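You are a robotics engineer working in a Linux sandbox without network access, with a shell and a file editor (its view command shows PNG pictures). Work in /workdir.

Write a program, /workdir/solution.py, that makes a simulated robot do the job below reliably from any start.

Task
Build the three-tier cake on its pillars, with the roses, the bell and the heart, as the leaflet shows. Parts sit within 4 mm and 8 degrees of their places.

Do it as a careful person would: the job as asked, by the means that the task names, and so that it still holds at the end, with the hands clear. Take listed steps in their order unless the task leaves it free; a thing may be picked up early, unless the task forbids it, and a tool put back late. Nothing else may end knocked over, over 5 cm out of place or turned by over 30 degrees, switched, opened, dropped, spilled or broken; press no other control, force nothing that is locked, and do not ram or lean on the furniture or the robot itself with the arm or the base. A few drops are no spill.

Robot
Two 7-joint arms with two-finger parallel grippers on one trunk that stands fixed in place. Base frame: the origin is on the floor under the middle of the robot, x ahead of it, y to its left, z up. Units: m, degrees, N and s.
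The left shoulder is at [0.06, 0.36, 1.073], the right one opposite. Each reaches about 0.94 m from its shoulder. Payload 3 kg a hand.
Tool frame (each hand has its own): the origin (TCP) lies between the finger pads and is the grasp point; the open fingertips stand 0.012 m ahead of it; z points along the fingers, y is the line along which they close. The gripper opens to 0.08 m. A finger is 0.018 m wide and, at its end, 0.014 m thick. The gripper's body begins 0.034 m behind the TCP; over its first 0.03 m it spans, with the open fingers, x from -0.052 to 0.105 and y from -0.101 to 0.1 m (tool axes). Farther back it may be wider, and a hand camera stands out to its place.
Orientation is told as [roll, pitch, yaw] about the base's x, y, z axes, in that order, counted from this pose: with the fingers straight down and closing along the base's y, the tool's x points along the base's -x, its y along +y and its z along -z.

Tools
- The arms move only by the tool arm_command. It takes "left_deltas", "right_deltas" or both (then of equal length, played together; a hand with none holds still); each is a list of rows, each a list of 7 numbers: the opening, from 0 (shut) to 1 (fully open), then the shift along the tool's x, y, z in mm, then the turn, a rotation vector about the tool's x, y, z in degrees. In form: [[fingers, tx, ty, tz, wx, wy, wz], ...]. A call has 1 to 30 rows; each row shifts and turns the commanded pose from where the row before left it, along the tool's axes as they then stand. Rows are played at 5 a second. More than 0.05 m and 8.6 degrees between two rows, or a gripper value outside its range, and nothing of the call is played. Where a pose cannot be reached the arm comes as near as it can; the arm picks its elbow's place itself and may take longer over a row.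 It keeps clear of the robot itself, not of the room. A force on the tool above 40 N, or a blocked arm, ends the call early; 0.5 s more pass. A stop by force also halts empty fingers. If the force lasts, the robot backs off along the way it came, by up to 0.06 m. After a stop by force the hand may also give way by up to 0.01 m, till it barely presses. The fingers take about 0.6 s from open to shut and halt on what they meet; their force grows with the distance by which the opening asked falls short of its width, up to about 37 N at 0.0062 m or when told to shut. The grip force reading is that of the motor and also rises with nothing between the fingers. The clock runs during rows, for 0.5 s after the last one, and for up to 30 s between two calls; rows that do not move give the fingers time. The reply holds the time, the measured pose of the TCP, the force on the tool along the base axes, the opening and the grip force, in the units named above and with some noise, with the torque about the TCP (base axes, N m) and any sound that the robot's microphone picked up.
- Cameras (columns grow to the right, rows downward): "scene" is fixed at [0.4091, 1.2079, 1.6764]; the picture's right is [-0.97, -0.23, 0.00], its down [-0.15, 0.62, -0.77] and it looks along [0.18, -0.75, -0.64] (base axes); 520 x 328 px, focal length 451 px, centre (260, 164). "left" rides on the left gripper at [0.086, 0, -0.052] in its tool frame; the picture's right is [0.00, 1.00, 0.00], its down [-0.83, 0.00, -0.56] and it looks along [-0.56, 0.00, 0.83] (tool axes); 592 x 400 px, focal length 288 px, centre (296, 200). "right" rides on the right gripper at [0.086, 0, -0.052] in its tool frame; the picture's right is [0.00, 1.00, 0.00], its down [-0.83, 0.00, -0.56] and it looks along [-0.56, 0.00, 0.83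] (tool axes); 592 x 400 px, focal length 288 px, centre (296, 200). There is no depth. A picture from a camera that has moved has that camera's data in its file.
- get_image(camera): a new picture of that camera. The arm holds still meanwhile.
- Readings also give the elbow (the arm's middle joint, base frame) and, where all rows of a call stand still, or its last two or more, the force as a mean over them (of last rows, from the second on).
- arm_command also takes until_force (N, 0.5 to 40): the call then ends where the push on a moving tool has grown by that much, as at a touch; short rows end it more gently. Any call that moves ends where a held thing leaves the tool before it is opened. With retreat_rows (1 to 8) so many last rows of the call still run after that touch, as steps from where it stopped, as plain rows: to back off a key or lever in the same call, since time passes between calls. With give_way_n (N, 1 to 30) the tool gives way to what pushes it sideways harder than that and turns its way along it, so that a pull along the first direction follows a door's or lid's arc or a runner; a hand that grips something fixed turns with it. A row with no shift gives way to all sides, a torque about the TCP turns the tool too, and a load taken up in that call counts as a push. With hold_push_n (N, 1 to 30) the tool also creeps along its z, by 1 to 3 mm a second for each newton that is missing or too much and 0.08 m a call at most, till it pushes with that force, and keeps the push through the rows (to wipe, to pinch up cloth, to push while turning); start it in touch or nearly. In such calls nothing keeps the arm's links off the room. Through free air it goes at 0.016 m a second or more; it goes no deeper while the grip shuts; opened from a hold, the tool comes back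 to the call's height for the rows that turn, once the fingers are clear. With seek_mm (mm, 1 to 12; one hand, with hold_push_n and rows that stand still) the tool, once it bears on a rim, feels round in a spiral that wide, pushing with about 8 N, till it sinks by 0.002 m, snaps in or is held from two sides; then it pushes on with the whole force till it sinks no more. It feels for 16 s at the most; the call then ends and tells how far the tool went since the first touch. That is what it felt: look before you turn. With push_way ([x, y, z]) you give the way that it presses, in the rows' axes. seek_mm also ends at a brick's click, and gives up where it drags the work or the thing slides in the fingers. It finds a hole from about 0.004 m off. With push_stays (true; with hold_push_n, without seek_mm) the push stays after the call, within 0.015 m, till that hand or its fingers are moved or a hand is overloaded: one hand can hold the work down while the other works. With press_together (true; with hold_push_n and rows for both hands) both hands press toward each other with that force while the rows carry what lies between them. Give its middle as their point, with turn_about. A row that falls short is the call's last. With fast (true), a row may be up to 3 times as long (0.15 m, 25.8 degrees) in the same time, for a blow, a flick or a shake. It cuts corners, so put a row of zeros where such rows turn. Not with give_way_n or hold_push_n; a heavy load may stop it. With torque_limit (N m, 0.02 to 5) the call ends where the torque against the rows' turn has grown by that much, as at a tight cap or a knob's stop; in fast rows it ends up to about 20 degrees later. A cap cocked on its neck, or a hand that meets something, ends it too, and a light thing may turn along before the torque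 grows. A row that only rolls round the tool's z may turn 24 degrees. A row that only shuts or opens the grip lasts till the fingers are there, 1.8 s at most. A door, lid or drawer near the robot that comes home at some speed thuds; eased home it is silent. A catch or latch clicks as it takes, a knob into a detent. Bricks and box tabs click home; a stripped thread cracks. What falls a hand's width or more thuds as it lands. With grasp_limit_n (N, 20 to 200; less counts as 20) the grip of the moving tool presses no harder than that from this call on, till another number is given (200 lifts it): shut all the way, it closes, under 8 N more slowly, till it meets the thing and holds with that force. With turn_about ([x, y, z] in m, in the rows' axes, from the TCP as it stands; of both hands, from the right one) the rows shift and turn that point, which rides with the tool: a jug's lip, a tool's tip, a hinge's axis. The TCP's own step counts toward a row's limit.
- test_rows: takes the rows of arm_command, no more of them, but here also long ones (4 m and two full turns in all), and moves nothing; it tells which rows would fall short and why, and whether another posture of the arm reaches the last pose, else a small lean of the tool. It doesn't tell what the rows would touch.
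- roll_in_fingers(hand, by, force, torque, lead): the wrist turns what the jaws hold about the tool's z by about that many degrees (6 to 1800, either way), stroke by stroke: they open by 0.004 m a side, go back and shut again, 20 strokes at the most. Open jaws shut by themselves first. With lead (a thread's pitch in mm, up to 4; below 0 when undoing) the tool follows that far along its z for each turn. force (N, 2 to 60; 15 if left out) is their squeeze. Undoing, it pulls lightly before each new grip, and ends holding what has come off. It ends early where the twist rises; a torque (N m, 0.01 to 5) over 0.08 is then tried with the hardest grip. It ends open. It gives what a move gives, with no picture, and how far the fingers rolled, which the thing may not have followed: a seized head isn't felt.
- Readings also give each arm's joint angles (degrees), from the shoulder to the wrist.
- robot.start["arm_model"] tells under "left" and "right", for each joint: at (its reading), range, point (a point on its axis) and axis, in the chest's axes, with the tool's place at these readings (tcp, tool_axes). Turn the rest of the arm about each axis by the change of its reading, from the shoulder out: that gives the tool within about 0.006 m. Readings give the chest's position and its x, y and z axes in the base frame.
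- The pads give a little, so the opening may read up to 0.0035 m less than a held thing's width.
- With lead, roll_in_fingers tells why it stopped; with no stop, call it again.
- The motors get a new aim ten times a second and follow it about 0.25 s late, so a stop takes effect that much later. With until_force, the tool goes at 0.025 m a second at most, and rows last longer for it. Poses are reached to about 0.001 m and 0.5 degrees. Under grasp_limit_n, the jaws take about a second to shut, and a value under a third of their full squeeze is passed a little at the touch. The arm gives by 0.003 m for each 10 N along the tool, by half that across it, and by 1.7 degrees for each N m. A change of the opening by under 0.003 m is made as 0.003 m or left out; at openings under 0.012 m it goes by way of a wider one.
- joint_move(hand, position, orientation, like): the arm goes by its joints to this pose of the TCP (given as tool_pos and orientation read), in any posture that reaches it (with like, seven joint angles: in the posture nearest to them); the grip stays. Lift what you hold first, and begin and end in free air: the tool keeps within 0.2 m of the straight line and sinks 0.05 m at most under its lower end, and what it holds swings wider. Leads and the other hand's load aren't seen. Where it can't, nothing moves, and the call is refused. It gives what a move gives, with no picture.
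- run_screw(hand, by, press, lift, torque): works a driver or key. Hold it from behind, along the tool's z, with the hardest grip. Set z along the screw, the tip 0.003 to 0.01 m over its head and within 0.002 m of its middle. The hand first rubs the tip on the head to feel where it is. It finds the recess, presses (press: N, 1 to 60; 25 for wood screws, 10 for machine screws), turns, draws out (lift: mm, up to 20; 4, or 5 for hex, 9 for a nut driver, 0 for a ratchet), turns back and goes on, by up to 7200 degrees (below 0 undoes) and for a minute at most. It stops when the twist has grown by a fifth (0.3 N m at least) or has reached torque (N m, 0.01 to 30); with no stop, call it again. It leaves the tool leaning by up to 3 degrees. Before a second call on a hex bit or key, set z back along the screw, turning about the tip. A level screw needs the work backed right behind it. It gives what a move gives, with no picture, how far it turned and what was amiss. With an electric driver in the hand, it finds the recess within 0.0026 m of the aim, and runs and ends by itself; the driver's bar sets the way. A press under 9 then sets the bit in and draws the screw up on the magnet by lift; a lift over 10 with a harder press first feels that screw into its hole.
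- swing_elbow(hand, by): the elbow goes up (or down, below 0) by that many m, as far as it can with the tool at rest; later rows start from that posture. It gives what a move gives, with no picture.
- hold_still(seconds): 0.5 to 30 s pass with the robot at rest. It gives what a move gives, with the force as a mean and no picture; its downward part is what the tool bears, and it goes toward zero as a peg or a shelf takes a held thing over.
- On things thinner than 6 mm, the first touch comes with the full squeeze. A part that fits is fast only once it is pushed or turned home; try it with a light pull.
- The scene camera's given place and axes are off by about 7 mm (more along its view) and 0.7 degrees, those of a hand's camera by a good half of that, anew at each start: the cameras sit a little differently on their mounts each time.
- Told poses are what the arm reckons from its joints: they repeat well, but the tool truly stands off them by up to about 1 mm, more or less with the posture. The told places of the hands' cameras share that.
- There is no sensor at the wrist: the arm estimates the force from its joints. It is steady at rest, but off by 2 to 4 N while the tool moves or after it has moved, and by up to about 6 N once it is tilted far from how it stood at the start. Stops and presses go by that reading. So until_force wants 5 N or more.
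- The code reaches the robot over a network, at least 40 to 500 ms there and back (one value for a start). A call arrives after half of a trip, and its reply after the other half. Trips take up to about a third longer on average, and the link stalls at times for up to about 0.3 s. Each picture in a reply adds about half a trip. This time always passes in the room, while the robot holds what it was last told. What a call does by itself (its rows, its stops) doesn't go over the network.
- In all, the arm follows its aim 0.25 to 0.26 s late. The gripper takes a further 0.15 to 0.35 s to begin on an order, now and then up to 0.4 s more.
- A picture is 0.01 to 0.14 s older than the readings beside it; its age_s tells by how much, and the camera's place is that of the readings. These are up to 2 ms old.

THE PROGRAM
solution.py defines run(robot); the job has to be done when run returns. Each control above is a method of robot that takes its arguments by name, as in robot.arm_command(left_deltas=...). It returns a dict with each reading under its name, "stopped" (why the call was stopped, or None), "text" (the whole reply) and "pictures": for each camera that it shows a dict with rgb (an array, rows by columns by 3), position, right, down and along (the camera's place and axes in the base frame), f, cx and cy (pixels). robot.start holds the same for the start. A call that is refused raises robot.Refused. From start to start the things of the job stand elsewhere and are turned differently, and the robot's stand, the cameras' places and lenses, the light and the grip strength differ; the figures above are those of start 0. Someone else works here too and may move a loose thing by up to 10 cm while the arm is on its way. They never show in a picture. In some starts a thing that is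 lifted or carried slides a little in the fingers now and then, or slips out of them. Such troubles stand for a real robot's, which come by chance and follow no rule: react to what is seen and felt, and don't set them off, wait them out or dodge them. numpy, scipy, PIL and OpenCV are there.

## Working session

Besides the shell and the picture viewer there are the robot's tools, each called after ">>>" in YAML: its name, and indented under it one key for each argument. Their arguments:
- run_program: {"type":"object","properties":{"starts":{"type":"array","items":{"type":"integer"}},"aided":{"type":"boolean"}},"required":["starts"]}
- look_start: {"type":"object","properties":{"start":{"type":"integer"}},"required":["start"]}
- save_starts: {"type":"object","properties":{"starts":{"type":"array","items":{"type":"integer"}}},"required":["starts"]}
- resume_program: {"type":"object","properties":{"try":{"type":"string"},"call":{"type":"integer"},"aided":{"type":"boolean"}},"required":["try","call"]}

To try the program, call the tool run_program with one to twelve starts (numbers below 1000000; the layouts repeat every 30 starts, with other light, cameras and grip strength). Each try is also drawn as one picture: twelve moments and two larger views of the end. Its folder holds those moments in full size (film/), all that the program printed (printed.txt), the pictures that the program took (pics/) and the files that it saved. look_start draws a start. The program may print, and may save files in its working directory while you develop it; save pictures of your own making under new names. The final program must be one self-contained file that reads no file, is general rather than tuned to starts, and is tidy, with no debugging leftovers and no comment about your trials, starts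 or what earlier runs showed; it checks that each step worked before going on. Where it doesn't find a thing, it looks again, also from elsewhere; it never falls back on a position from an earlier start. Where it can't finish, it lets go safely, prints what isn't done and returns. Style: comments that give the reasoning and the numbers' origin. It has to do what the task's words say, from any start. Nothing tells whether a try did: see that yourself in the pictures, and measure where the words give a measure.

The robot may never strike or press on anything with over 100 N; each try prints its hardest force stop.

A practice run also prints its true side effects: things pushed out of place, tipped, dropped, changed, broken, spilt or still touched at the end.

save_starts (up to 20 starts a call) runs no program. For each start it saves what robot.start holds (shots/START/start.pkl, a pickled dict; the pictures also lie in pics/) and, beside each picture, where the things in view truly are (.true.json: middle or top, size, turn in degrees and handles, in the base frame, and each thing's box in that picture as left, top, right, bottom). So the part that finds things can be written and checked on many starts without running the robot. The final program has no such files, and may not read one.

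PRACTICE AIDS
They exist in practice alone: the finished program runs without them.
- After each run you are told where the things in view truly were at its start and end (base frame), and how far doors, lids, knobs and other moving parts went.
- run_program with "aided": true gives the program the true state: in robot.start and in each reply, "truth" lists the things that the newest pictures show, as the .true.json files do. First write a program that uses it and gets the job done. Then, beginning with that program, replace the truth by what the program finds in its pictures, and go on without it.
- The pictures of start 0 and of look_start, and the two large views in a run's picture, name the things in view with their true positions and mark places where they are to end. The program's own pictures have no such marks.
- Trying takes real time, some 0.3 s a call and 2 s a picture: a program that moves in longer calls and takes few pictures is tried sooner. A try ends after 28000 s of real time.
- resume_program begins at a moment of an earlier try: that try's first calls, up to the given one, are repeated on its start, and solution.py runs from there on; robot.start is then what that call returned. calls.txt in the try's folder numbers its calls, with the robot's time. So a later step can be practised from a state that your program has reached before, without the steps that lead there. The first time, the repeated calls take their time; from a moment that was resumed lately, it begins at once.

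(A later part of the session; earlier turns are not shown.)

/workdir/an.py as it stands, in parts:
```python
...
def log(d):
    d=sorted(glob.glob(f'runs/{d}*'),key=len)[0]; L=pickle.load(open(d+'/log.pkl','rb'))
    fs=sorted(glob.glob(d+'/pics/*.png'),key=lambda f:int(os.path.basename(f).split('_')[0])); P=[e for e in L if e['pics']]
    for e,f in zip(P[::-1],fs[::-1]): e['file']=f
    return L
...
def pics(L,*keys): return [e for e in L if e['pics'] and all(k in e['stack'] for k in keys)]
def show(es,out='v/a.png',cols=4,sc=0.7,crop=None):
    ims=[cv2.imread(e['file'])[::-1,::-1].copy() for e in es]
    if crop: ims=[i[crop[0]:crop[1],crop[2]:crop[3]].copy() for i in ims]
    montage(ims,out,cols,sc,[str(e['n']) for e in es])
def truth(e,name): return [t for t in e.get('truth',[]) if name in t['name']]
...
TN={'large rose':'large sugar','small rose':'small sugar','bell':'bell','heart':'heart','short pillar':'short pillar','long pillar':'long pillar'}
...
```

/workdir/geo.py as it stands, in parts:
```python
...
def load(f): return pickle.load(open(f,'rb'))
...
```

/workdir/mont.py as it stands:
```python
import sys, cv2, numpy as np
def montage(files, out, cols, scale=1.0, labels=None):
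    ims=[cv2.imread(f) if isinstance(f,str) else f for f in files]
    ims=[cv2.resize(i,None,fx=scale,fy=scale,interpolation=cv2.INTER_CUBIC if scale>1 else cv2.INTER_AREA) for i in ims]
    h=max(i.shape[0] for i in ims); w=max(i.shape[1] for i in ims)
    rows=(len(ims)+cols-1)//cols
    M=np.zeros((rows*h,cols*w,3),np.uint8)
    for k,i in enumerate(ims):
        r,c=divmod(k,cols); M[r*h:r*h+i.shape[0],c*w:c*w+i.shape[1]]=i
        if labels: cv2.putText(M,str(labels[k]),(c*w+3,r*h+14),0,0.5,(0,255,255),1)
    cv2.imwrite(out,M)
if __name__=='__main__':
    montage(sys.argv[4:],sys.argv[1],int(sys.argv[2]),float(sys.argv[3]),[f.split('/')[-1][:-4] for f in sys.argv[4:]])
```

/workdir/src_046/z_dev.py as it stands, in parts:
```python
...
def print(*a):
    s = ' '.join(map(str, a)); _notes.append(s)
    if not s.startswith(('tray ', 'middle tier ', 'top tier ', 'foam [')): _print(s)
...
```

>>> run_program:
  starts: [10,12,14,16,17,19]
  aided: true

```text
start 10: the program ran to its end; ended at 479 s after 272 calls; force stops 0; side effects: none; picture: runs/047_start10/film.png
truly, at the start (base frame, m): bottom cake tier middle [0.734, 0.204, 0.773], turned -77.0 degrees; middle cake tier middle [0.672, 0.56, 0.794], turned -93.0 degrees; top cake tier middle [0.802, 0.453, 0.792], turned -93.0 degrees; large sugar rose middle [0.62, -0.045, 0.766], turned -90.0 degrees; small sugar rose middle [0.677, -0.045, 0.764], turned -90.0 degrees; short pillar middle [0.793, -0.045, 0.78], turned -90.0 degrees; long pillar middle [0.853, -0.046, 0.789], turned -90.0 degrees; large sugar rose middle [0.619, -0.107, 0.766], turned -90.0 degrees; small sugar rose middle [0.676, -0.107, 0.764], turned -90.0 degrees; short pillar middle [0.792, -0.107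, 0.78], turned -90.0 degrees; long pillar middle [0.852, -0.108, 0.789], turned -90.0 degrees; large sugar rose middle [0.619, -0.169, 0.766], turned -90.0 degrees; small sugar rose middle [0.676, -0.169, 0.764], turned -90.0 degrees; short pillar middle [0.792, -0.169, 0.78], turned -90.0 degrees; long pillar middle [0.852, -0.17, 0.789], turned -90.0 degrees; large sugar rose middle [0.618, -0.231, 0.766], turned -90.0 degrees
truly, at the end (base frame, m): bottom cake tier middle [0.734, 0.204, 0.773], turned -77.0 degrees; middle cake tier middle [0.672, 0.56, 0.794], turned -93.0 degrees; top cake tier middle [0.802, 0.453, 0.792], turned -93.0 degrees; large sugar rose middle [0.804, 0.22, 0.806], turned -77.0 degrees; small sugar rose middle [0.521, 0.0, 0.764], turned -90.0 degrees; short pillar middle [0.638, -0.001, 0.78], turned -90.0 degrees; long pillar middle [0.761, 0.248, 0.802], turned -78.0 degrees; large sugar rose middle [0.718, 0.274, 0.806], turned -77.0 degrees; small sugar rose middle [0.521, -0.062, 0.764], turned -90.0 degrees; short pillar middle [0.638, -0.063, 0.78], turned -90.0 degrees; long pillar middle [0.777, 0.177, 0.802], turned -74.0 degrees; large sugar rose middle [0.75, 0.134, 0.806], turned -77.0 degrees; small sugar rose middle [0.522, -0.125, 0.764], turned -90.0 degrees; short pillar middle [0.638, -0.125, 0.78], turned -90.0 degrees; long pillar middle [0.72, 0.179, 0.817], turned -165.0 degrees; large sugar rose middle [0.663, 0.189, 0.806], turned -78.0 degrees
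It is looked for: DROP bell.
It is looked for: DROP long pillar.
FAILED the fingers can not get at the long pillar where it lies
Stopped: pillar missing. Not done: the middle tier, the small roses, the short pillars, the top tier, the heart
calls 272

start 12: the program ran to its end; ended at 1938 s after 1089 calls; force stops 0; side effects: none; picture: runs/047_start12/film.png
truly, at the start (base frame, m): bottom cake tier middle [0.726, 0.225, 0.773], turned -86.0 degrees; middle cake tier middle [0.646, 0.594, 0.794], turned -87.0 degrees; top cake tier middle [0.786, 0.502, 0.792], turned -87.0 degrees; large sugar rose middle [0.606, 0.021, 0.766], turned -89.0 degrees; small sugar rose middle [0.663, 0.023, 0.764], turned -89.0 degrees; short pillar middle [0.779, 0.024, 0.78], turned -89.0 degrees; long pillar middle [0.839, 0.025, 0.789], turned -89.0 degrees; large sugar rose middle [0.607, -0.041, 0.766], turned -89.0 degrees; small sugar rose middle [0.664, -0.039, 0.764], turned -89.0 degrees; short pillar middle [0.78, -0.038, 0.78], turned -89.0 degrees; long pillar middle [0.84, -0.037, 0.789], turned -89.0 degrees; large sugar rose middle [0.608, -0.103, 0.766], turned -89.0 degrees; small sugar rose middle [0.665, -0.101, 0.764], turned -89.0 degrees; short pillar middle [0.781, -0.1, 0.78], turned -89.0 degrees; long pillar middle [0.841, -0.099, 0.789], turned -89.0 degrees; large sugar rose middle [0.609, -0.165, 0.766], turned -89.0 degrees
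truly, at the end (base frame, m): bottom cake tier middle [0.726, 0.225, 0.773], turned -86.0 degrees; middle cake tier middle [0.726, 0.226, 0.868], turned -86.0 degrees; top cake tier middle [0.675, 0.435, 0.792], turned -56.0 degrees; small sugar rose middle [0.773, 0.229, 0.893], turned -86.0 degrees; short pillar middle [0.751, 0.204, 0.895], turned -85.0 degrees; large sugar rose middle [0.721, 0.297, 0.806], turned -87.0 degrees; small sugar rose middle [0.723, 0.273, 0.893], turned -86.0 degrees; short pillar middle [0.701, 0.249, 0.895], turned -86.0 degrees; small sugar rose middle [0.728, 0.179, 0.893], turned 123.0 degrees; short pillar middle [0.703, 0.201, 0.895], turned -85.0 degrees; large sugar rose middle [0.655, 0.221, 0.806], turned -86.0 degrees; small sugar rose middle [0.672, 0.223, 0.906], turned -31.0 degrees; short pillar middle [0.724, 0.118, 0.788], turned -87.0 degrees; sugar bell middle [0.655, 0.11, 0.752], turned -52.0 degrees; heart topper middle [0.619, -0.108, 0.78], turned -88.0 degrees; tier tray middle [0.575, 0.44, 0.754], turned -56.0 degrees
It is looked for: DROP bell.
It is looked for: the bell was not taken up.
It is looked for: the bell was not taken up.
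It is looked for: the bell was not taken up.
It is looked for: the bell was not taken up.
FAILED the bell could not be set
It is looked for: DROP long pillar.
It is looked for: DROP long pillar.
It is looked for: DROP small rose.
It is looked for: DROP small rose.
It is looked for: the small rose is not in its slot.
It is looked for: the small rose is not in its slot.
It is looked for: the small rose is not in its slot.
It is looked for: the small rose is not in its slot.
FAILED the small rose could not be set
It is looked for: DROP short pillar.
FAILED the fingers can not get at the short pillar where it lies
Stopped: pillar missing. Not done: the top tier, the heart
calls 1089

start 14: the program ran to its end; ended at 1279 s after 751 calls; force stops 0; side effects: none; picture: runs/047_start14/film.png
truly, at the start (base frame, m): bottom cake tier middle [0.748, 0.233, 0.773], turned -92.0 degrees; middle cake tier middle [0.712, 0.589, 0.794], turned -83.0 degrees; top cake tier middle [0.859, 0.508, 0.792], turned -83.0 degrees; large sugar rose middle [0.615, 0.029, 0.766], turned -91.0 degrees; small sugar rose middle [0.672, 0.029, 0.764], turned -91.0 degrees; short pillar middle [0.788, 0.027, 0.78], turned -91.0 degrees; long pillar middle [0.848, 0.025, 0.789], turned -91.0 degrees; large sugar rose middle [0.614, -0.033, 0.766], turned -91.0 degrees; small sugar rose middle [0.671, -0.033, 0.764], turned -91.0 degrees; short pillar middle [0.787, -0.035, 0.78], turned -91.0 degrees; long pillar middle [0.847, -0.036, 0.789], turned -91.0 degrees; large sugar rose middle [0.612, -0.095, 0.766], turned -91.0 degrees; small sugar rose middle [0.67, -0.095, 0.764], turned -91.0 degrees; short pillar middle [0.786, -0.097, 0.78], turned -91.0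 degrees; long pillar middle [0.846, -0.098, 0.789], turned -91.0 degrees; large sugar rose middle [0.611, -0.156, 0.766], turned -91.0 degrees
truly, at the end (base frame, m): bottom cake tier middle [0.748, 0.233, 0.773], turned -92.0 degrees; middle cake tier middle [0.712, 0.589, 0.794], turned -83.0 degrees; top cake tier middle [0.859, 0.508, 0.792], turned -83.0 degrees; large sugar rose middle [0.82, 0.23, 0.806], turned -92.0 degrees; small sugar rose middle [0.563, 0.056, 0.764], turned -90.0 degrees; short pillar middle [0.68, 0.056, 0.78], turned -90.0 degrees; long pillar middle [0.785, 0.268, 0.802], turned -92.0 degrees; large sugar rose middle [0.558, 0.172, 0.785], turned 96.0 degrees; small sugar rose middle [0.564, -0.005, 0.764], turned -90.0 degrees; short pillar middle [0.68, -0.006, 0.78], turned -90.0 degrees; long pillar middle [0.782, 0.196, 0.802], turned -94.0 degrees; large sugar rose middle [0.745, 0.161, 0.806], turned -92.0 degrees; small sugar rose middle [0.564, -0.068, 0.764], turned -87.0 degrees; short pillar middle [0.679, -0.068, 0.78], turned -90.0 degrees; long pillar middle [0.698, 0.225, 0.817], turned -154.0 degrees; large sugar rose middle [0.58, 0.17, 0.754], turned -93.0 degrees
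It is looked for: DROP bell.
FAILED the fingers can not get at the bell where it lies
It is looked for: DROP large rose.
FAILED the right hand did not find the stem of the large rose
It is looked for: DROP large rose.
FAILED the right hand did not find the stem of the large rose
It is looked for: DROP long pillar.
It is looked for: the long pillar is not in its slot.
It is looked for: the long pillar is not in its slot.
It is looked for: the long pillar is not in its slot.
It is looked for: the long pillar is not in its slot.
FAILED the long pillar could not be set
It goes back for a new grip: the cake was not found.
It goes back for a new grip: the cake was not found.
It goes back for a new grip: the cake was not found.
It goes back for a new grip: the cake was not found.
It goes back for a new grip: the cake was not found.
FAILED the long pillar could not be set
Stopped: pillar missing. Not done: the middle tier, the small roses, the short pillars, the top tier, the heart
calls 751

start 16: the program ran to its end; ended at 1230 s after 659 calls; force stops 0; side effects: tc rose2 on the floor; picture: runs/047_start16/film.png
truly, at the start (base frame, m): bottom cake tier middle [0.742, 0.186, 0.773], turned -83.0 degrees; middle cake tier middle [0.685, 0.586, 0.794], turned -80.0 degrees; top cake tier middle [0.836, 0.512, 0.792], turned -80.0 degrees; large sugar rose middle [0.609, -0.046, 0.766], turned -88.0 degrees; small sugar rose middle [0.666, -0.044, 0.764], turned -88.0 degrees; short pillar middle [0.782, -0.041, 0.78], turned -88.0 degrees; long pillar middle [0.842, -0.039, 0.789], turned -88.0 degrees; large sugar rose middle [0.611, -0.108, 0.766], turned -88.0 degrees; small sugar rose middle [0.668, -0.106, 0.764], turned -88.0 degrees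; short pillar middle [0.784, -0.103, 0.78], turned -88.0 degrees; long pillar middle [0.844, -0.101, 0.789], turned -88.0 degrees; large sugar rose middle [0.613, -0.17, 0.766], turned -88.0 degrees; small sugar rose middle [0.67, -0.168, 0.764], turned -88.0 degrees; short pillar middle [0.786, -0.164, 0.78], turned -88.0 degrees; long pillar middle [0.846, -0.163, 0.789], turned -88.0 degrees; large sugar rose middle [0.615, -0.232, 0.766], turned -88.0 degrees
truly, at the end (base frame, m): bottom cake tier middle [0.742, 0.186, 0.773], turned -83.0 degrees; middle cake tier middle [0.685, 0.586, 0.794], turned -80.0 degrees; top cake tier middle [0.836, 0.512, 0.792], turned -80.0 degrees; large sugar rose middle [0.814, 0.195, 0.806], turned -83.0 degrees; small sugar rose middle [0.521, -0.008, 0.764], turned -88.0 degrees; short pillar middle [0.637, -0.004, 0.78], turned -88.0 degrees; long pillar middle [0.774, 0.227, 0.802], turned -82.0 degrees; large sugar rose middle [0.733, 0.258, 0.806], turned -83.0 degrees; small sugar rose middle [0.523, -0.07, 0.764], turned -88.0 degrees; short pillar middle [0.64, -0.066, 0.78], turned -88.0 degrees; long pillar middle [0.783, 0.155, 0.802], turned -83.0 degrees; large sugar rose middle [0.291, 0.151, 0.011], turned -152.0 degrees; small sugar rose middle [0.526, -0.132, 0.764], turned -88.0 degrees; short pillar middle [0.642, -0.128, 0.78], turned -88.0 degrees; long pillar middle [0.703, 0.217, 0.802], turned -85.0 degrees; large sugar rose middle [0.671, 0.178, 0.806], turned -82.0 degrees
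It is looked for: DROP bell.
  71 ['pinch', 'regrip'] bell stopped in row 1 (right hand): the held thing left the tool; the comma [ 0. -1. -3.]
FAILED the right hand did not find the stem of the bell
It is looked for: DROP large rose.
It is looked for: the large rose is not in its slot.
It is looked for: the large rose is not in its slot.
It is looked for: the large rose is not in its slot.
It is looked for: the large rose is not in its slot.
FAILED the large rose could not be set
It is looked for: DROP long pillar.
It is looked for: the long pillar was not taken up.
It is looked for: the long pillar was not taken up.
It is looked for: the long pillar was not taken up.
It is looked for: the long pillar was not taken up.
FAILED the long pillar could not be set
Stopped: pillar missing. Not done: the middle tier, the small roses, the short pillars, the top tier, the heart
calls 659

start 17: the program ran to its end; ended at 917 s after 569 calls; force stops 0; side effects: none; picture: runs/047_start17/film.png
truly, at the start (base frame, m): bottom cake tier middle [0.715, 0.208, 0.773], turned -105.0 degrees; middle cake tier middle [0.712, 0.59, 0.794], turned -99.0 degrees; top cake tier middle [0.83, 0.471, 0.792], turned -99.0 degrees; large sugar rose middle [0.583, -0.034, 0.766], turned -87.0 degrees; small sugar rose middle [0.64, -0.03, 0.764], turned -87.0 degrees; short pillar middle [0.755, -0.023, 0.78], turned -87.0 degrees; long pillar middle [0.815, -0.019, 0.789], turned -87.0 degrees; large sugar rose middle [0.586, -0.096, 0.766], turned -87.0 degrees; small sugar rose middle [0.643, -0.092, 0.764], turned -87.0 degrees; short pillar middle [0.759, -0.085, 0.78], turned -87.0 degrees; long pillar middle [0.819, -0.081, 0.789], turned -87.0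 degrees; large sugar rose middle [0.59, -0.158, 0.766], turned -87.0 degrees; small sugar rose middle [0.647, -0.154, 0.764], turned -87.0 degrees; short pillar middle [0.763, -0.147, 0.78], turned -87.0 degrees; long pillar middle [0.823, -0.143, 0.789], turned -87.0 degrees; large sugar rose middle [0.594, -0.22, 0.766], turned -87.0 degrees
truly, at the end (base frame, m): bottom cake tier middle [0.715, 0.208, 0.773], turned -105.0 degrees; middle cake tier middle [0.712, 0.59, 0.794], turned -99.0 degrees; top cake tier middle [0.83, 0.471, 0.792], turned -99.0 degrees; large sugar rose middle [0.785, 0.189, 0.806], turned -105.0 degrees; small sugar rose middle [0.513, -0.005, 0.764], turned -86.0 degrees; short pillar middle [0.63, 0.002, 0.78], turned -86.0 degrees; long pillar middle [0.76, 0.234, 0.802], turned -104.0 degrees; large sugar rose middle [0.734, 0.278, 0.806], turned -105.0 degrees; small sugar rose middle [0.518, -0.067, 0.764], turned -86.0 degrees; short pillar middle [0.634, -0.06, 0.78], turned -86.0 degrees; long pillar middle [0.901, 0.003, 0.75], turned -14.0 degrees; large sugar rose middle [0.696, 0.139, 0.806], turned -105.0 degrees; small sugar rose middle [0.522, -0.129, 0.764], turned -86.0 degrees; short pillar middle [0.639, -0.121, 0.78], turned -86.0 degrees; long pillar middle [0.69, 0.253, 0.802], turned -97.0 degrees; large sugar rose middle [0.646, 0.228, 0.806], turned -105.0 degrees
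It is looked for: DROP bell.
  232 ['set_part', '_set'] long pillar stopped in row 7 (left hand): the held thing left the tool; the comman [-1. -0.  0.]
The long pillar has slipped at the lift and is taken again.
It is looked for: DROP long pillar.
It is looked for: the long pillar is not in its slot.
It is looked for: the long pillar is not in its slot.
It is looked for: the long pillar is not in its slot.
It is looked for: the long pillar is not in its slot.
FAILED the long pillar could not be set
It is looked for: DROP long pillar.
Stopped: pillar missing. Not done: the middle tier, the small roses, the short pillars, the top tier, the heart
calls 569

start 19: the program ran to its end; ended at 1826 s after 978 calls; force stops 0; side effects: none; picture: runs/047_start19/film.png
truly, at the start (base frame, m): bottom cake tier middle [0.745, 0.204, 0.773], turned -76.0 degrees; middle cake tier middle [0.664, 0.59, 0.794], turned -80.0 degrees; top cake tier middle [0.815, 0.515, 0.792], turned -80.0 degrees; large sugar rose middle [0.601, -0.017, 0.766], turned -92.0 degrees; small sugar rose middle [0.659, -0.019, 0.764], turned -92.0 degrees; short pillar middle [0.775, -0.022, 0.78], turned -92.0 degrees; long pillar middle [0.834, -0.024, 0.789], turned -92.0 degrees; large sugar rose middle [0.599, -0.079, 0.766], turned -92.0 degrees; small sugar rose middle [0.657, -0.081, 0.764], turned -92.0 degrees; short pillar middle [0.772, -0.084, 0.78], turned -92.0 degrees; long pillar middle [0.832, -0.086, 0.789], turned -92.0 degrees; large sugar rose middle [0.597, -0.141, 0.766], turned -92.0 degrees; small sugar rose middle [0.654, -0.142, 0.764], turned -92.0 degrees; short pillar middle [0.77, -0.146, 0.78], turned -92.0 degrees; long pillar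 middle [0.83, -0.148, 0.789], turned -92.0 degrees; large sugar rose middle [0.595, -0.203, 0.766], turned -92.0 degrees
truly, at the end (base frame, m): bottom cake tier middle [0.745, 0.204, 0.773], turned -76.0 degrees; middle cake tier middle [0.745, 0.204, 0.868], turned -76.0 degrees; top cake tier middle [0.679, 0.404, 0.792], turned -56.0 degrees; large sugar rose middle [0.685, 0.108, 0.77], turned -141.0 degrees; small sugar rose middle [0.791, 0.215, 0.893], turned -77.0 degrees; short pillar middle [0.774, 0.187, 0.895], turned -76.0 degrees; large sugar rose middle [0.728, 0.274, 0.806], turned -106.0 degrees; small sugar rose middle [0.733, 0.249, 0.893], turned -76.0 degrees; short pillar middle [0.824, 0.401, 0.749], turned -1.0 degrees; large sugar rose middle [0.748, 0.09, 0.77], turned -106.0 degrees; small sugar rose middle [0.757, 0.158, 0.893], turned -76.0 degrees; short pillar middle [0.728, 0.175, 0.895], turned -76.0 degrees; long pillar middle [0.701, 0.23, 0.802], turned -72.0 degrees; large sugar rose middle [0.675, 0.187, 0.806], turned -72.0 degrees; small sugar rose middle [0.7, 0.192, 0.893], turned -76.0 degrees; short pillar middle [0.763, 0.232, 0.895], turned -76.0 degrees
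It is looked for: DROP bell.
It is looked for: DROP large rose.
It is looked for: the large rose is not in its slot.
It is looked for: the large rose is not in its slot.
It is looked for: the large rose is not in its slot.
It is looked for: the large rose is not in its slot.
FAILED the large rose could not be set
It is looked for: DROP large rose.
It is looked for: DROP large rose.
FAILED the fingers can not get at the large rose where it lies
It is looked for: DROP large rose.
FAILED the fingers can not get at the large rose where it lies
It is looked for: DROP small rose.
It is looked for: DROP short pillar.
FAILED the fingers can not get at the short pillar where it lies
Stopped: pillar missing. Not done: the top tier, the heart
calls 978
```

```bash
cd /workdir && for s in 10 12 14 16 19; do echo "== $s"; grep -v "sight 0.15 0.[0-3]" runs/047_start$s/notes.txt | grep -v "not in its slot\|Stopped\|goes back" | sed 's/It is looked for: //; s/   sight //' | cut -c1-70 | awk '!(/^0.15/ && n++>=0 && 0)' | grep -v '^0.15' | head -34; echo; done
```

```text
== 10
DROP bell.
0.02 0.56 [0.643 0.087 0.754] tilt 91
  pick w0.0239/0.026 True [-1.   0.  -0.2]
DROP long pillar.
0.02 0.52 [0.714 0.201 0.818] tilt 93
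FAILED the fingers can not get at the long pillar where it lies

== 12
DROP bell.
0.02 0.56 [0.658 0.111 0.754] tilt 98
the bell was not taken up.
0.02 0.56 [0.659 0.11  0.755] tilt 97
the bell was not taken up.
0.02 0.55 [0.659 0.11  0.755] tilt 94
the bell was not taken up.
0.02 0.54 [0.658 0.108 0.751] tilt 102
the bell was not taken up.
FAILED the bell could not be set
DROP long pillar.
0.02 0.37 [0.682 0.103 0.75 ] tilt 93
0.02 0.37 [0.68  0.102 0.757] tilt 83
DROP long pillar.
0.02 0.52 [0.695 0.116 0.771] tilt 87
  pick w0.0087/0.01 False [-1.  0.  0.]
0.02 0.58 [0.565 0.165 0.753] tilt 89
  pick w0.0187/0.0196 True [ 1. -0.  0.]
DROP small rose.
0.02 0.55 [ 0.606 -0.002  0.769] tilt 178
  pick w0.0043/0.005 False [ 0.8  0.  -0.6]
0.02 0.58 [0.555 0.164 0.754] tilt 68
  pick w0.0223/0.022 True [-1.  -0.2  0.1]
DROP small rose.
0.02 0.41 [0.652 0.226 0.862] tilt 93
0.02 0.32 [ 0.615 -0.106  0.78 ] tilt 132
0.02 0.38 [0.655 0.212 0.86 ] tilt 69
0.02 0.42 [0.706 0.16  0.859] tilt 84
0.02 0.35 [ 0.628 -0.1    0.767] tilt 155
0.02 0.34 [ 0.628 -0.116  0.766] tilt 155
0.02 0.43 [0.66  0.25  0.859] tilt 85
0.02 0.43 [0.707 0.16  0.859] tilt 87
0.02 0.34 [ 0.615 -0.106  0.78 ] tilt 131
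0.02 0.32 [ 0.625 -0.116  0.775] tilt 150

== 14
DROP bell.
0.02 0.37 [0.719 0.109 0.752] tilt 86
0.02 0.39 [0.721 0.109 0.749] tilt 86
0.02 0.41 [0.721 0.109 0.752] tilt 79
FAILED the fingers can not get at the bell where it lies
DROP large rose.
0.02 0.57 [ 0.49  -0.013  0.783] tilt 89
  pick w0.0293/0.03 True [1. 0. 0.]
FAILED the right hand did not find the stem of the large rose
DROP large rose.
0.02 0.58 [ 0.53  -0.047  0.782] tilt 75
  pick w0.0039/0.005 False [-1.   0.  -0.1]
0.02 0.57 [0.542 0.172 0.757] tilt 62
  pick w0.0293/0.03 True [ 1.  -0.   0.1]
FAILED the right hand did not find the stem of the large rose
DROP long pillar.
0.02 0.38 [0.69  0.111 0.753] tilt 88
0.02 0.39 [0.689 0.111 0.753] tilt 88
0.02 0.38 [0.685 0.113 0.755] tilt 87
0.02 0.40 [0.686 0.109 0.76 ] tilt 80
FAILED the long pillar could not be set
FAILED the long pillar could not be set

== 16
DROP bell.
0.02 0.54 [0.575 0.02  0.773] tilt 116
  pick w0.023/0.026 True [-1.  -0.  -0.1]
  71 ['pinch', 'regrip'] bell stopped in row 1 (right hand): the held 
FAILED the right hand did not find the stem of the bell
DROP large rose.
0.02 0.55 [0.684 0.069 0.749] tilt 169
  pick w0.004/0.005 False [ 0.3  0.1 -0.9]
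0.02 0.44 [0.637 0.193 0.759] tilt 92
0.02 0.39 [0.64  0.158 0.762] tilt 80
0.02 0.32 [0.81  0.169 0.82 ] tilt 54
0.02 0.37 [0.65  0.137 0.758] tilt 80
0.02 0.33 [0.81  0.175 0.824] tilt 51
0.02 0.29 [0.753 0.271 0.826] tilt 114
0.02 0.37 [0.813 0.176 0.822] tilt 50
0.02 0.39 [0.648 0.143 0.756] tilt 90
0.02 0.37 [0.813 0.175 0.821] tilt 50
FAILED the large rose could not be set
DROP long pillar.
0.02 0.55 [0.672 0.011 0.77 ] tilt 90
  pick w0.0086/0.01 False [ 0.9 -0.3  0.3]
0.02 0.57 [0.569 0.11  0.751] tilt 89
the long pillar was not taken up.
0.02 0.57 [0.567 0.101 0.752] tilt 89
the long pillar was not taken up.
0.02 0.58 [0.568 0.102 0.752] tilt 89
the long pillar was not taken up.
0.02 0.57 [0.568 0.101 0.752] tilt 88
the long pillar was not taken up.
FAILED the long pillar could not be set

== 19
DROP bell.
0.02 0.40 [0.747 0.219 0.817] tilt 106
0.02 0.38 [0.653 0.017 0.779] tilt 162
0.02 0.39 [0.747 0.219 0.818] tilt 104
DROP large rose.
0.02 0.39 [0.652 0.136 0.765] tilt 52
0.02 0.41 [0.651 0.137 0.766] tilt 46
0.02 0.36 [0.719 0.103 0.758] tilt 92
0.02 0.42 [0.651 0.143 0.768] tilt 60
0.02 0.42 [0.651 0.14  0.772] tilt 57
0.02 0.43 [0.651 0.143 0.766] tilt 76
FAILED the large rose could not be set
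DROP large rose.
0.02 0.42 [0.651 0.141 0.77 ] tilt 57
0.02 0.56 [0.59  0.155 0.754] tilt 175
  pick w0.0294/0.03 False [ 0.8 -0.  -0.6]
0.02 0.57 [0.565 0.145 0.756] tilt 85
  pick w0.0294/0.03 True [1.  0.  0.1]
DROP large rose.
0.02 0.53 [0.756 0.092 0.763] tilt 119
FAILED the fingers can not get at the large rose where it lies
DROP large rose.
0.02 0.40 [0.657 0.131 0.761] tilt 150
0.02 0.47 [0.713 0.092 0.775] tilt 84
0.02 0.42 [0.652 0.144 0.766] tilt 65
0.02 0.53 [0.754 0.093 0.762] tilt 119
FAILED the fingers can not get at the large rose where it lies
DROP small rose.
0.02 0.57 [0.6   0.039 0.772] tilt 174
  pick w0.0038/0.005 False [ 0.8 -0.  -0.6]
0.02 0.58 [0.564 0.142 0.754] tilt 68
  pick w0.0213/0.022 True [-1.  -0.  -0.3]
DROP short pillar.
0.02 0.43 [0.624 0.268 0.757] tilt 73
```

```bash
cd /workdir && cat > t55.py <<'E'
from an import *
for s in (14,16):
    L=log(f'047_start{s}')
    for e in L:
        if ('regrip' in e['stack'] and e['stack'][0] in ('feel','grip','pinch') and 'right_deltas' in e['kw']) or ('hold_out' in e['stack'] and e['call']=='joint_move' and abs(e['kw']['position'][1])<0.2):
            t=[t for t in truth(e,TN[e['loc']['part']]) if t['centre'][2]>0.9]
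            print(s,e['n'],e['stack'][0],np.round(e['left_tool_pos'],3),e['left_width'],np.round(e['right_tool_pos'],3),e['right_width'],np.round(e['right_force']),(e['stopped'] or '')[:20],t and (t[0]['centre'],t[0]['tilt']))
L=log('047_start12')
for e in L:
    if 'pick_up' in e['stack'] and e['n']<110 and e['stack'][0] in('feel','grip','pinch'):
        print(e['n'],e['stack'][:2],np.round(e['left_tool_pos'],4),np.round(e['left_orientation']),e['left_width'],np.round(e['left_force']),(e['stopped'] or '')[:40])
E
python3 t55.py | cut -c1-200
```

```text
14 149 swing [ 0.52  -0.028  1.024] 0.0293 [ 0.351 -0.45   1.1  ] 0.08 [-0. -1.  0.]  ([0.52, -0.042, 1.044], 154)
14 151 feel [ 0.52  -0.028  1.023] 0.0293 [ 0.52  -0.029  1.05 ] 0.0296 [ 5. -4.  2.]  ([0.52, -0.042, 1.044], 154)
14 152 pinch [ 0.52  -0.028  1.022] 0.0293 [ 0.519 -0.028  1.054] 0.0066 [ 3. -1.  8.]  ([0.52, -0.044, 1.042], 154)
14 153 grip [ 0.521 -0.028  1.022] 0.0293 [ 0.52  -0.028  1.054] 0.0 [ 1. -1.  8.]  ([0.521, -0.043, 1.042], 155)
14 154 grip [ 0.52  -0.028  1.024] 0.0296 [ 0.52 -0.03  1.05] 0.03 [ 2. -2.  3.]  ([0.519, -0.043, 1.043], 155)
14 246 swing [ 0.521 -0.029  1.024] 0.0293 [ 0.35 -0.45  1.1 ] 0.03 [2. 0. 1.]  ([0.521, -0.042, 1.035], 170)
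14 248 feel [ 0.521 -0.029  1.024] 0.0293 [ 0.52 -0.03  1.05] 0.03 [ 0. -4.  4.]  ([0.521, -0.042, 1.035], 170)
14 249 pinch [ 0.521 -0.029  1.024] 0.0293 [ 0.52 -0.03  1.05] 0.0059 [ 0. -4.  4.]  ([0.521, -0.042, 1.035], 170)
14 250 grip [ 0.521 -0.029  1.024] 0.0293 [ 0.52 -0.03  1.05] 0.0 [ 0. -4.  4.]  ([0.521, -0.042, 1.035], 170)
14 251 grip [ 0.521 -0.029  1.024] 0.0293 [ 0.52 -0.03  1.05] 0.03 [ 0. -4.  4.]  ([0.521, -0.042, 1.035], 170)
16 67 swing [ 0.521 -0.027  1.027] 0.023 [ 0.35  -0.449  1.1  ] 0.0799 [-2.  1.  0.]  []
16 69 feel [ 0.521 -0.027  1.027] 0.023 [ 0.52 -0.03  1.05] 0.0302 [-2. -0.  2.]  []
16 70 pinch [ 0.52  -0.028  1.026] 0.023 [ 0.52  -0.029  1.051] 0.0065 [-1.  2.  3.]  []
16 71 grip [ 0.521 -0.028  1.026] 0.023 [ 0.52  -0.028  1.051] 0.0 [-1.  0.  1.] stopped in row 1 (ri []
16 72 grip [ 0.521 -0.028  1.026] 0.023 [ 0.52  -0.028  1.051] 0.0299 [-1. -0.  0.]  []
65 ['feel', 'pick_up'] [0.6314 0.1115 0.7746] [  -0.   20. -168.] 0.0172 [ 0.  0. -1.] stopped in row 8 (left hand): the force 
66 ['feel', 'pick_up'] [0.6313 0.1113 0.7746] [  -0.   20. -168.] 0.0172 [-0.  1. -2.] stopped in row 2 (left hand): the force 
67 ['pinch', 'pick_up'] [0.6314 0.1113 0.7746] [  -0.   20. -168.] 0.0058 [ 0.  1. -1.] 
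68 ['grip', 'pinch'] [0.6314 0.1113 0.7746] [  -0.   20. -168.] 0.0 [-0.  1. -1.] 
88 ['feel', 'pick_up'] [0.6323 0.1116 0.7745] [   0.   20. -168.] 0.017 [ 0. -0. -1.] stopped in row 7 (left hand): the force 
89 ['feel', 'pick_up'] [0.6322 0.1108 0.7744] [   0.   20. -168.] 0.017 [-0. -1. -2.] stopped in row 2 (left hand): the force 
90 ['pinch', 'pick_up'] [0.6323 0.111  0.7745] [   0.   20. -168.] 0.0087 [-1. -1. -2.] 
91 ['grip', 'pinch'] [0.6323 0.1111 0.7745] [   0.   20. -168.] 0.0 [-1. -1. -2.] 
```

```bash
cd /workdir && cat > t56.py <<'E'
import pickle,glob,numpy as np,sys,core
sys.modules['solution']=core
for f in sorted(glob.glob('runs/0[234]*/log.pkl')):
    if f[5:8] in('040','041','042','044','045'): continue
    try: L=pickle.load(open(f,'rb'))
    except Exception as x: continue
    for i,e in enumerate(L):
        if e.get('stopped') and 'left the tool' in e['stopped'] and e.get('loc',{}).get('part') and not {'regrip','pick_up','let_go'}&set(e['stack']):
            g=[k for k in range(i) if L[k]['stack'][:1] in(['grip'],['pinch']) ][-1]
            print(f[5:-8],e['n'],e['stack'][:3],e['loc']['part'],e['stopped'][11:17],len(e['kw']['left_deltas']),'dt',round(e['clock']-L[g]['clock'],1),'moved',(np.array(e['left_tool_pos'])-L[g]['left_tool_pos']).round(3))
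E
python3 t56.py | cut -c1-160
```

```text
036_start32 373 ['move', 'shift', 'take'] short pillar row 6  7 dt 1.6 moved [0.    0.    0.039]
036_start34 479 ['move', 'shift', 'take'] heart row 6  7 dt 1.5 moved [-0.001  0.     0.043]
036_start38 325 ['move', 'shift', 'take'] small rose row 5  7 dt 1.5 moved [-0.     0.     0.033]
038_start31 170 ['take', 'set_part', 'set_long_pillars'] long pillar row 5  7 dt 1.8 moved [ 0.    -0.     0.035]
039_start64 303 ['move', 'travel', 'insert'] small rose row 10 14 dt 5.1 moved [0.117 0.147 0.226]
039_start66 43 ['move', 'travel', 'insert'] bell row 6  12 dt 4.6 moved [0.044 0.076 0.138]
046_start0 375 ['take', 'set_part', '_set'] long pillar row 7  7 dt 2.2 moved [-0.     0.001  0.051]
046_start7 498 ['take', 'set_part', '_set'] long pillar row 7  7 dt 1.7 moved [-0.001  0.001  0.048]
047_start17 232 ['take', 'set_part', '_set'] long pillar row 7  7 dt 2.0 moved [-0.     0.     0.051]
```

```bash
cd /workdir && cat > t57.py <<'E'
from an import *
L=log('047_start19'); L1=log('047_start14'); L2=log('047_start12')
def first(L,name,k=0): return [e for e in pics(L,'sight_fallen') if e['loc']['part']==name][k]
es=[first(L,'large rose',0),first(L,'large rose',1),first(L1,'bell',0),first(L1,'bell',2),first(L2,'bell',3),[e for e in pics(L2,'sight_fallen') if e['loc']['part']=='small rose'][14]]
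show(es,cols=3,sc=0.75)
E
python3 t57.py
```

```text
(no output)
```

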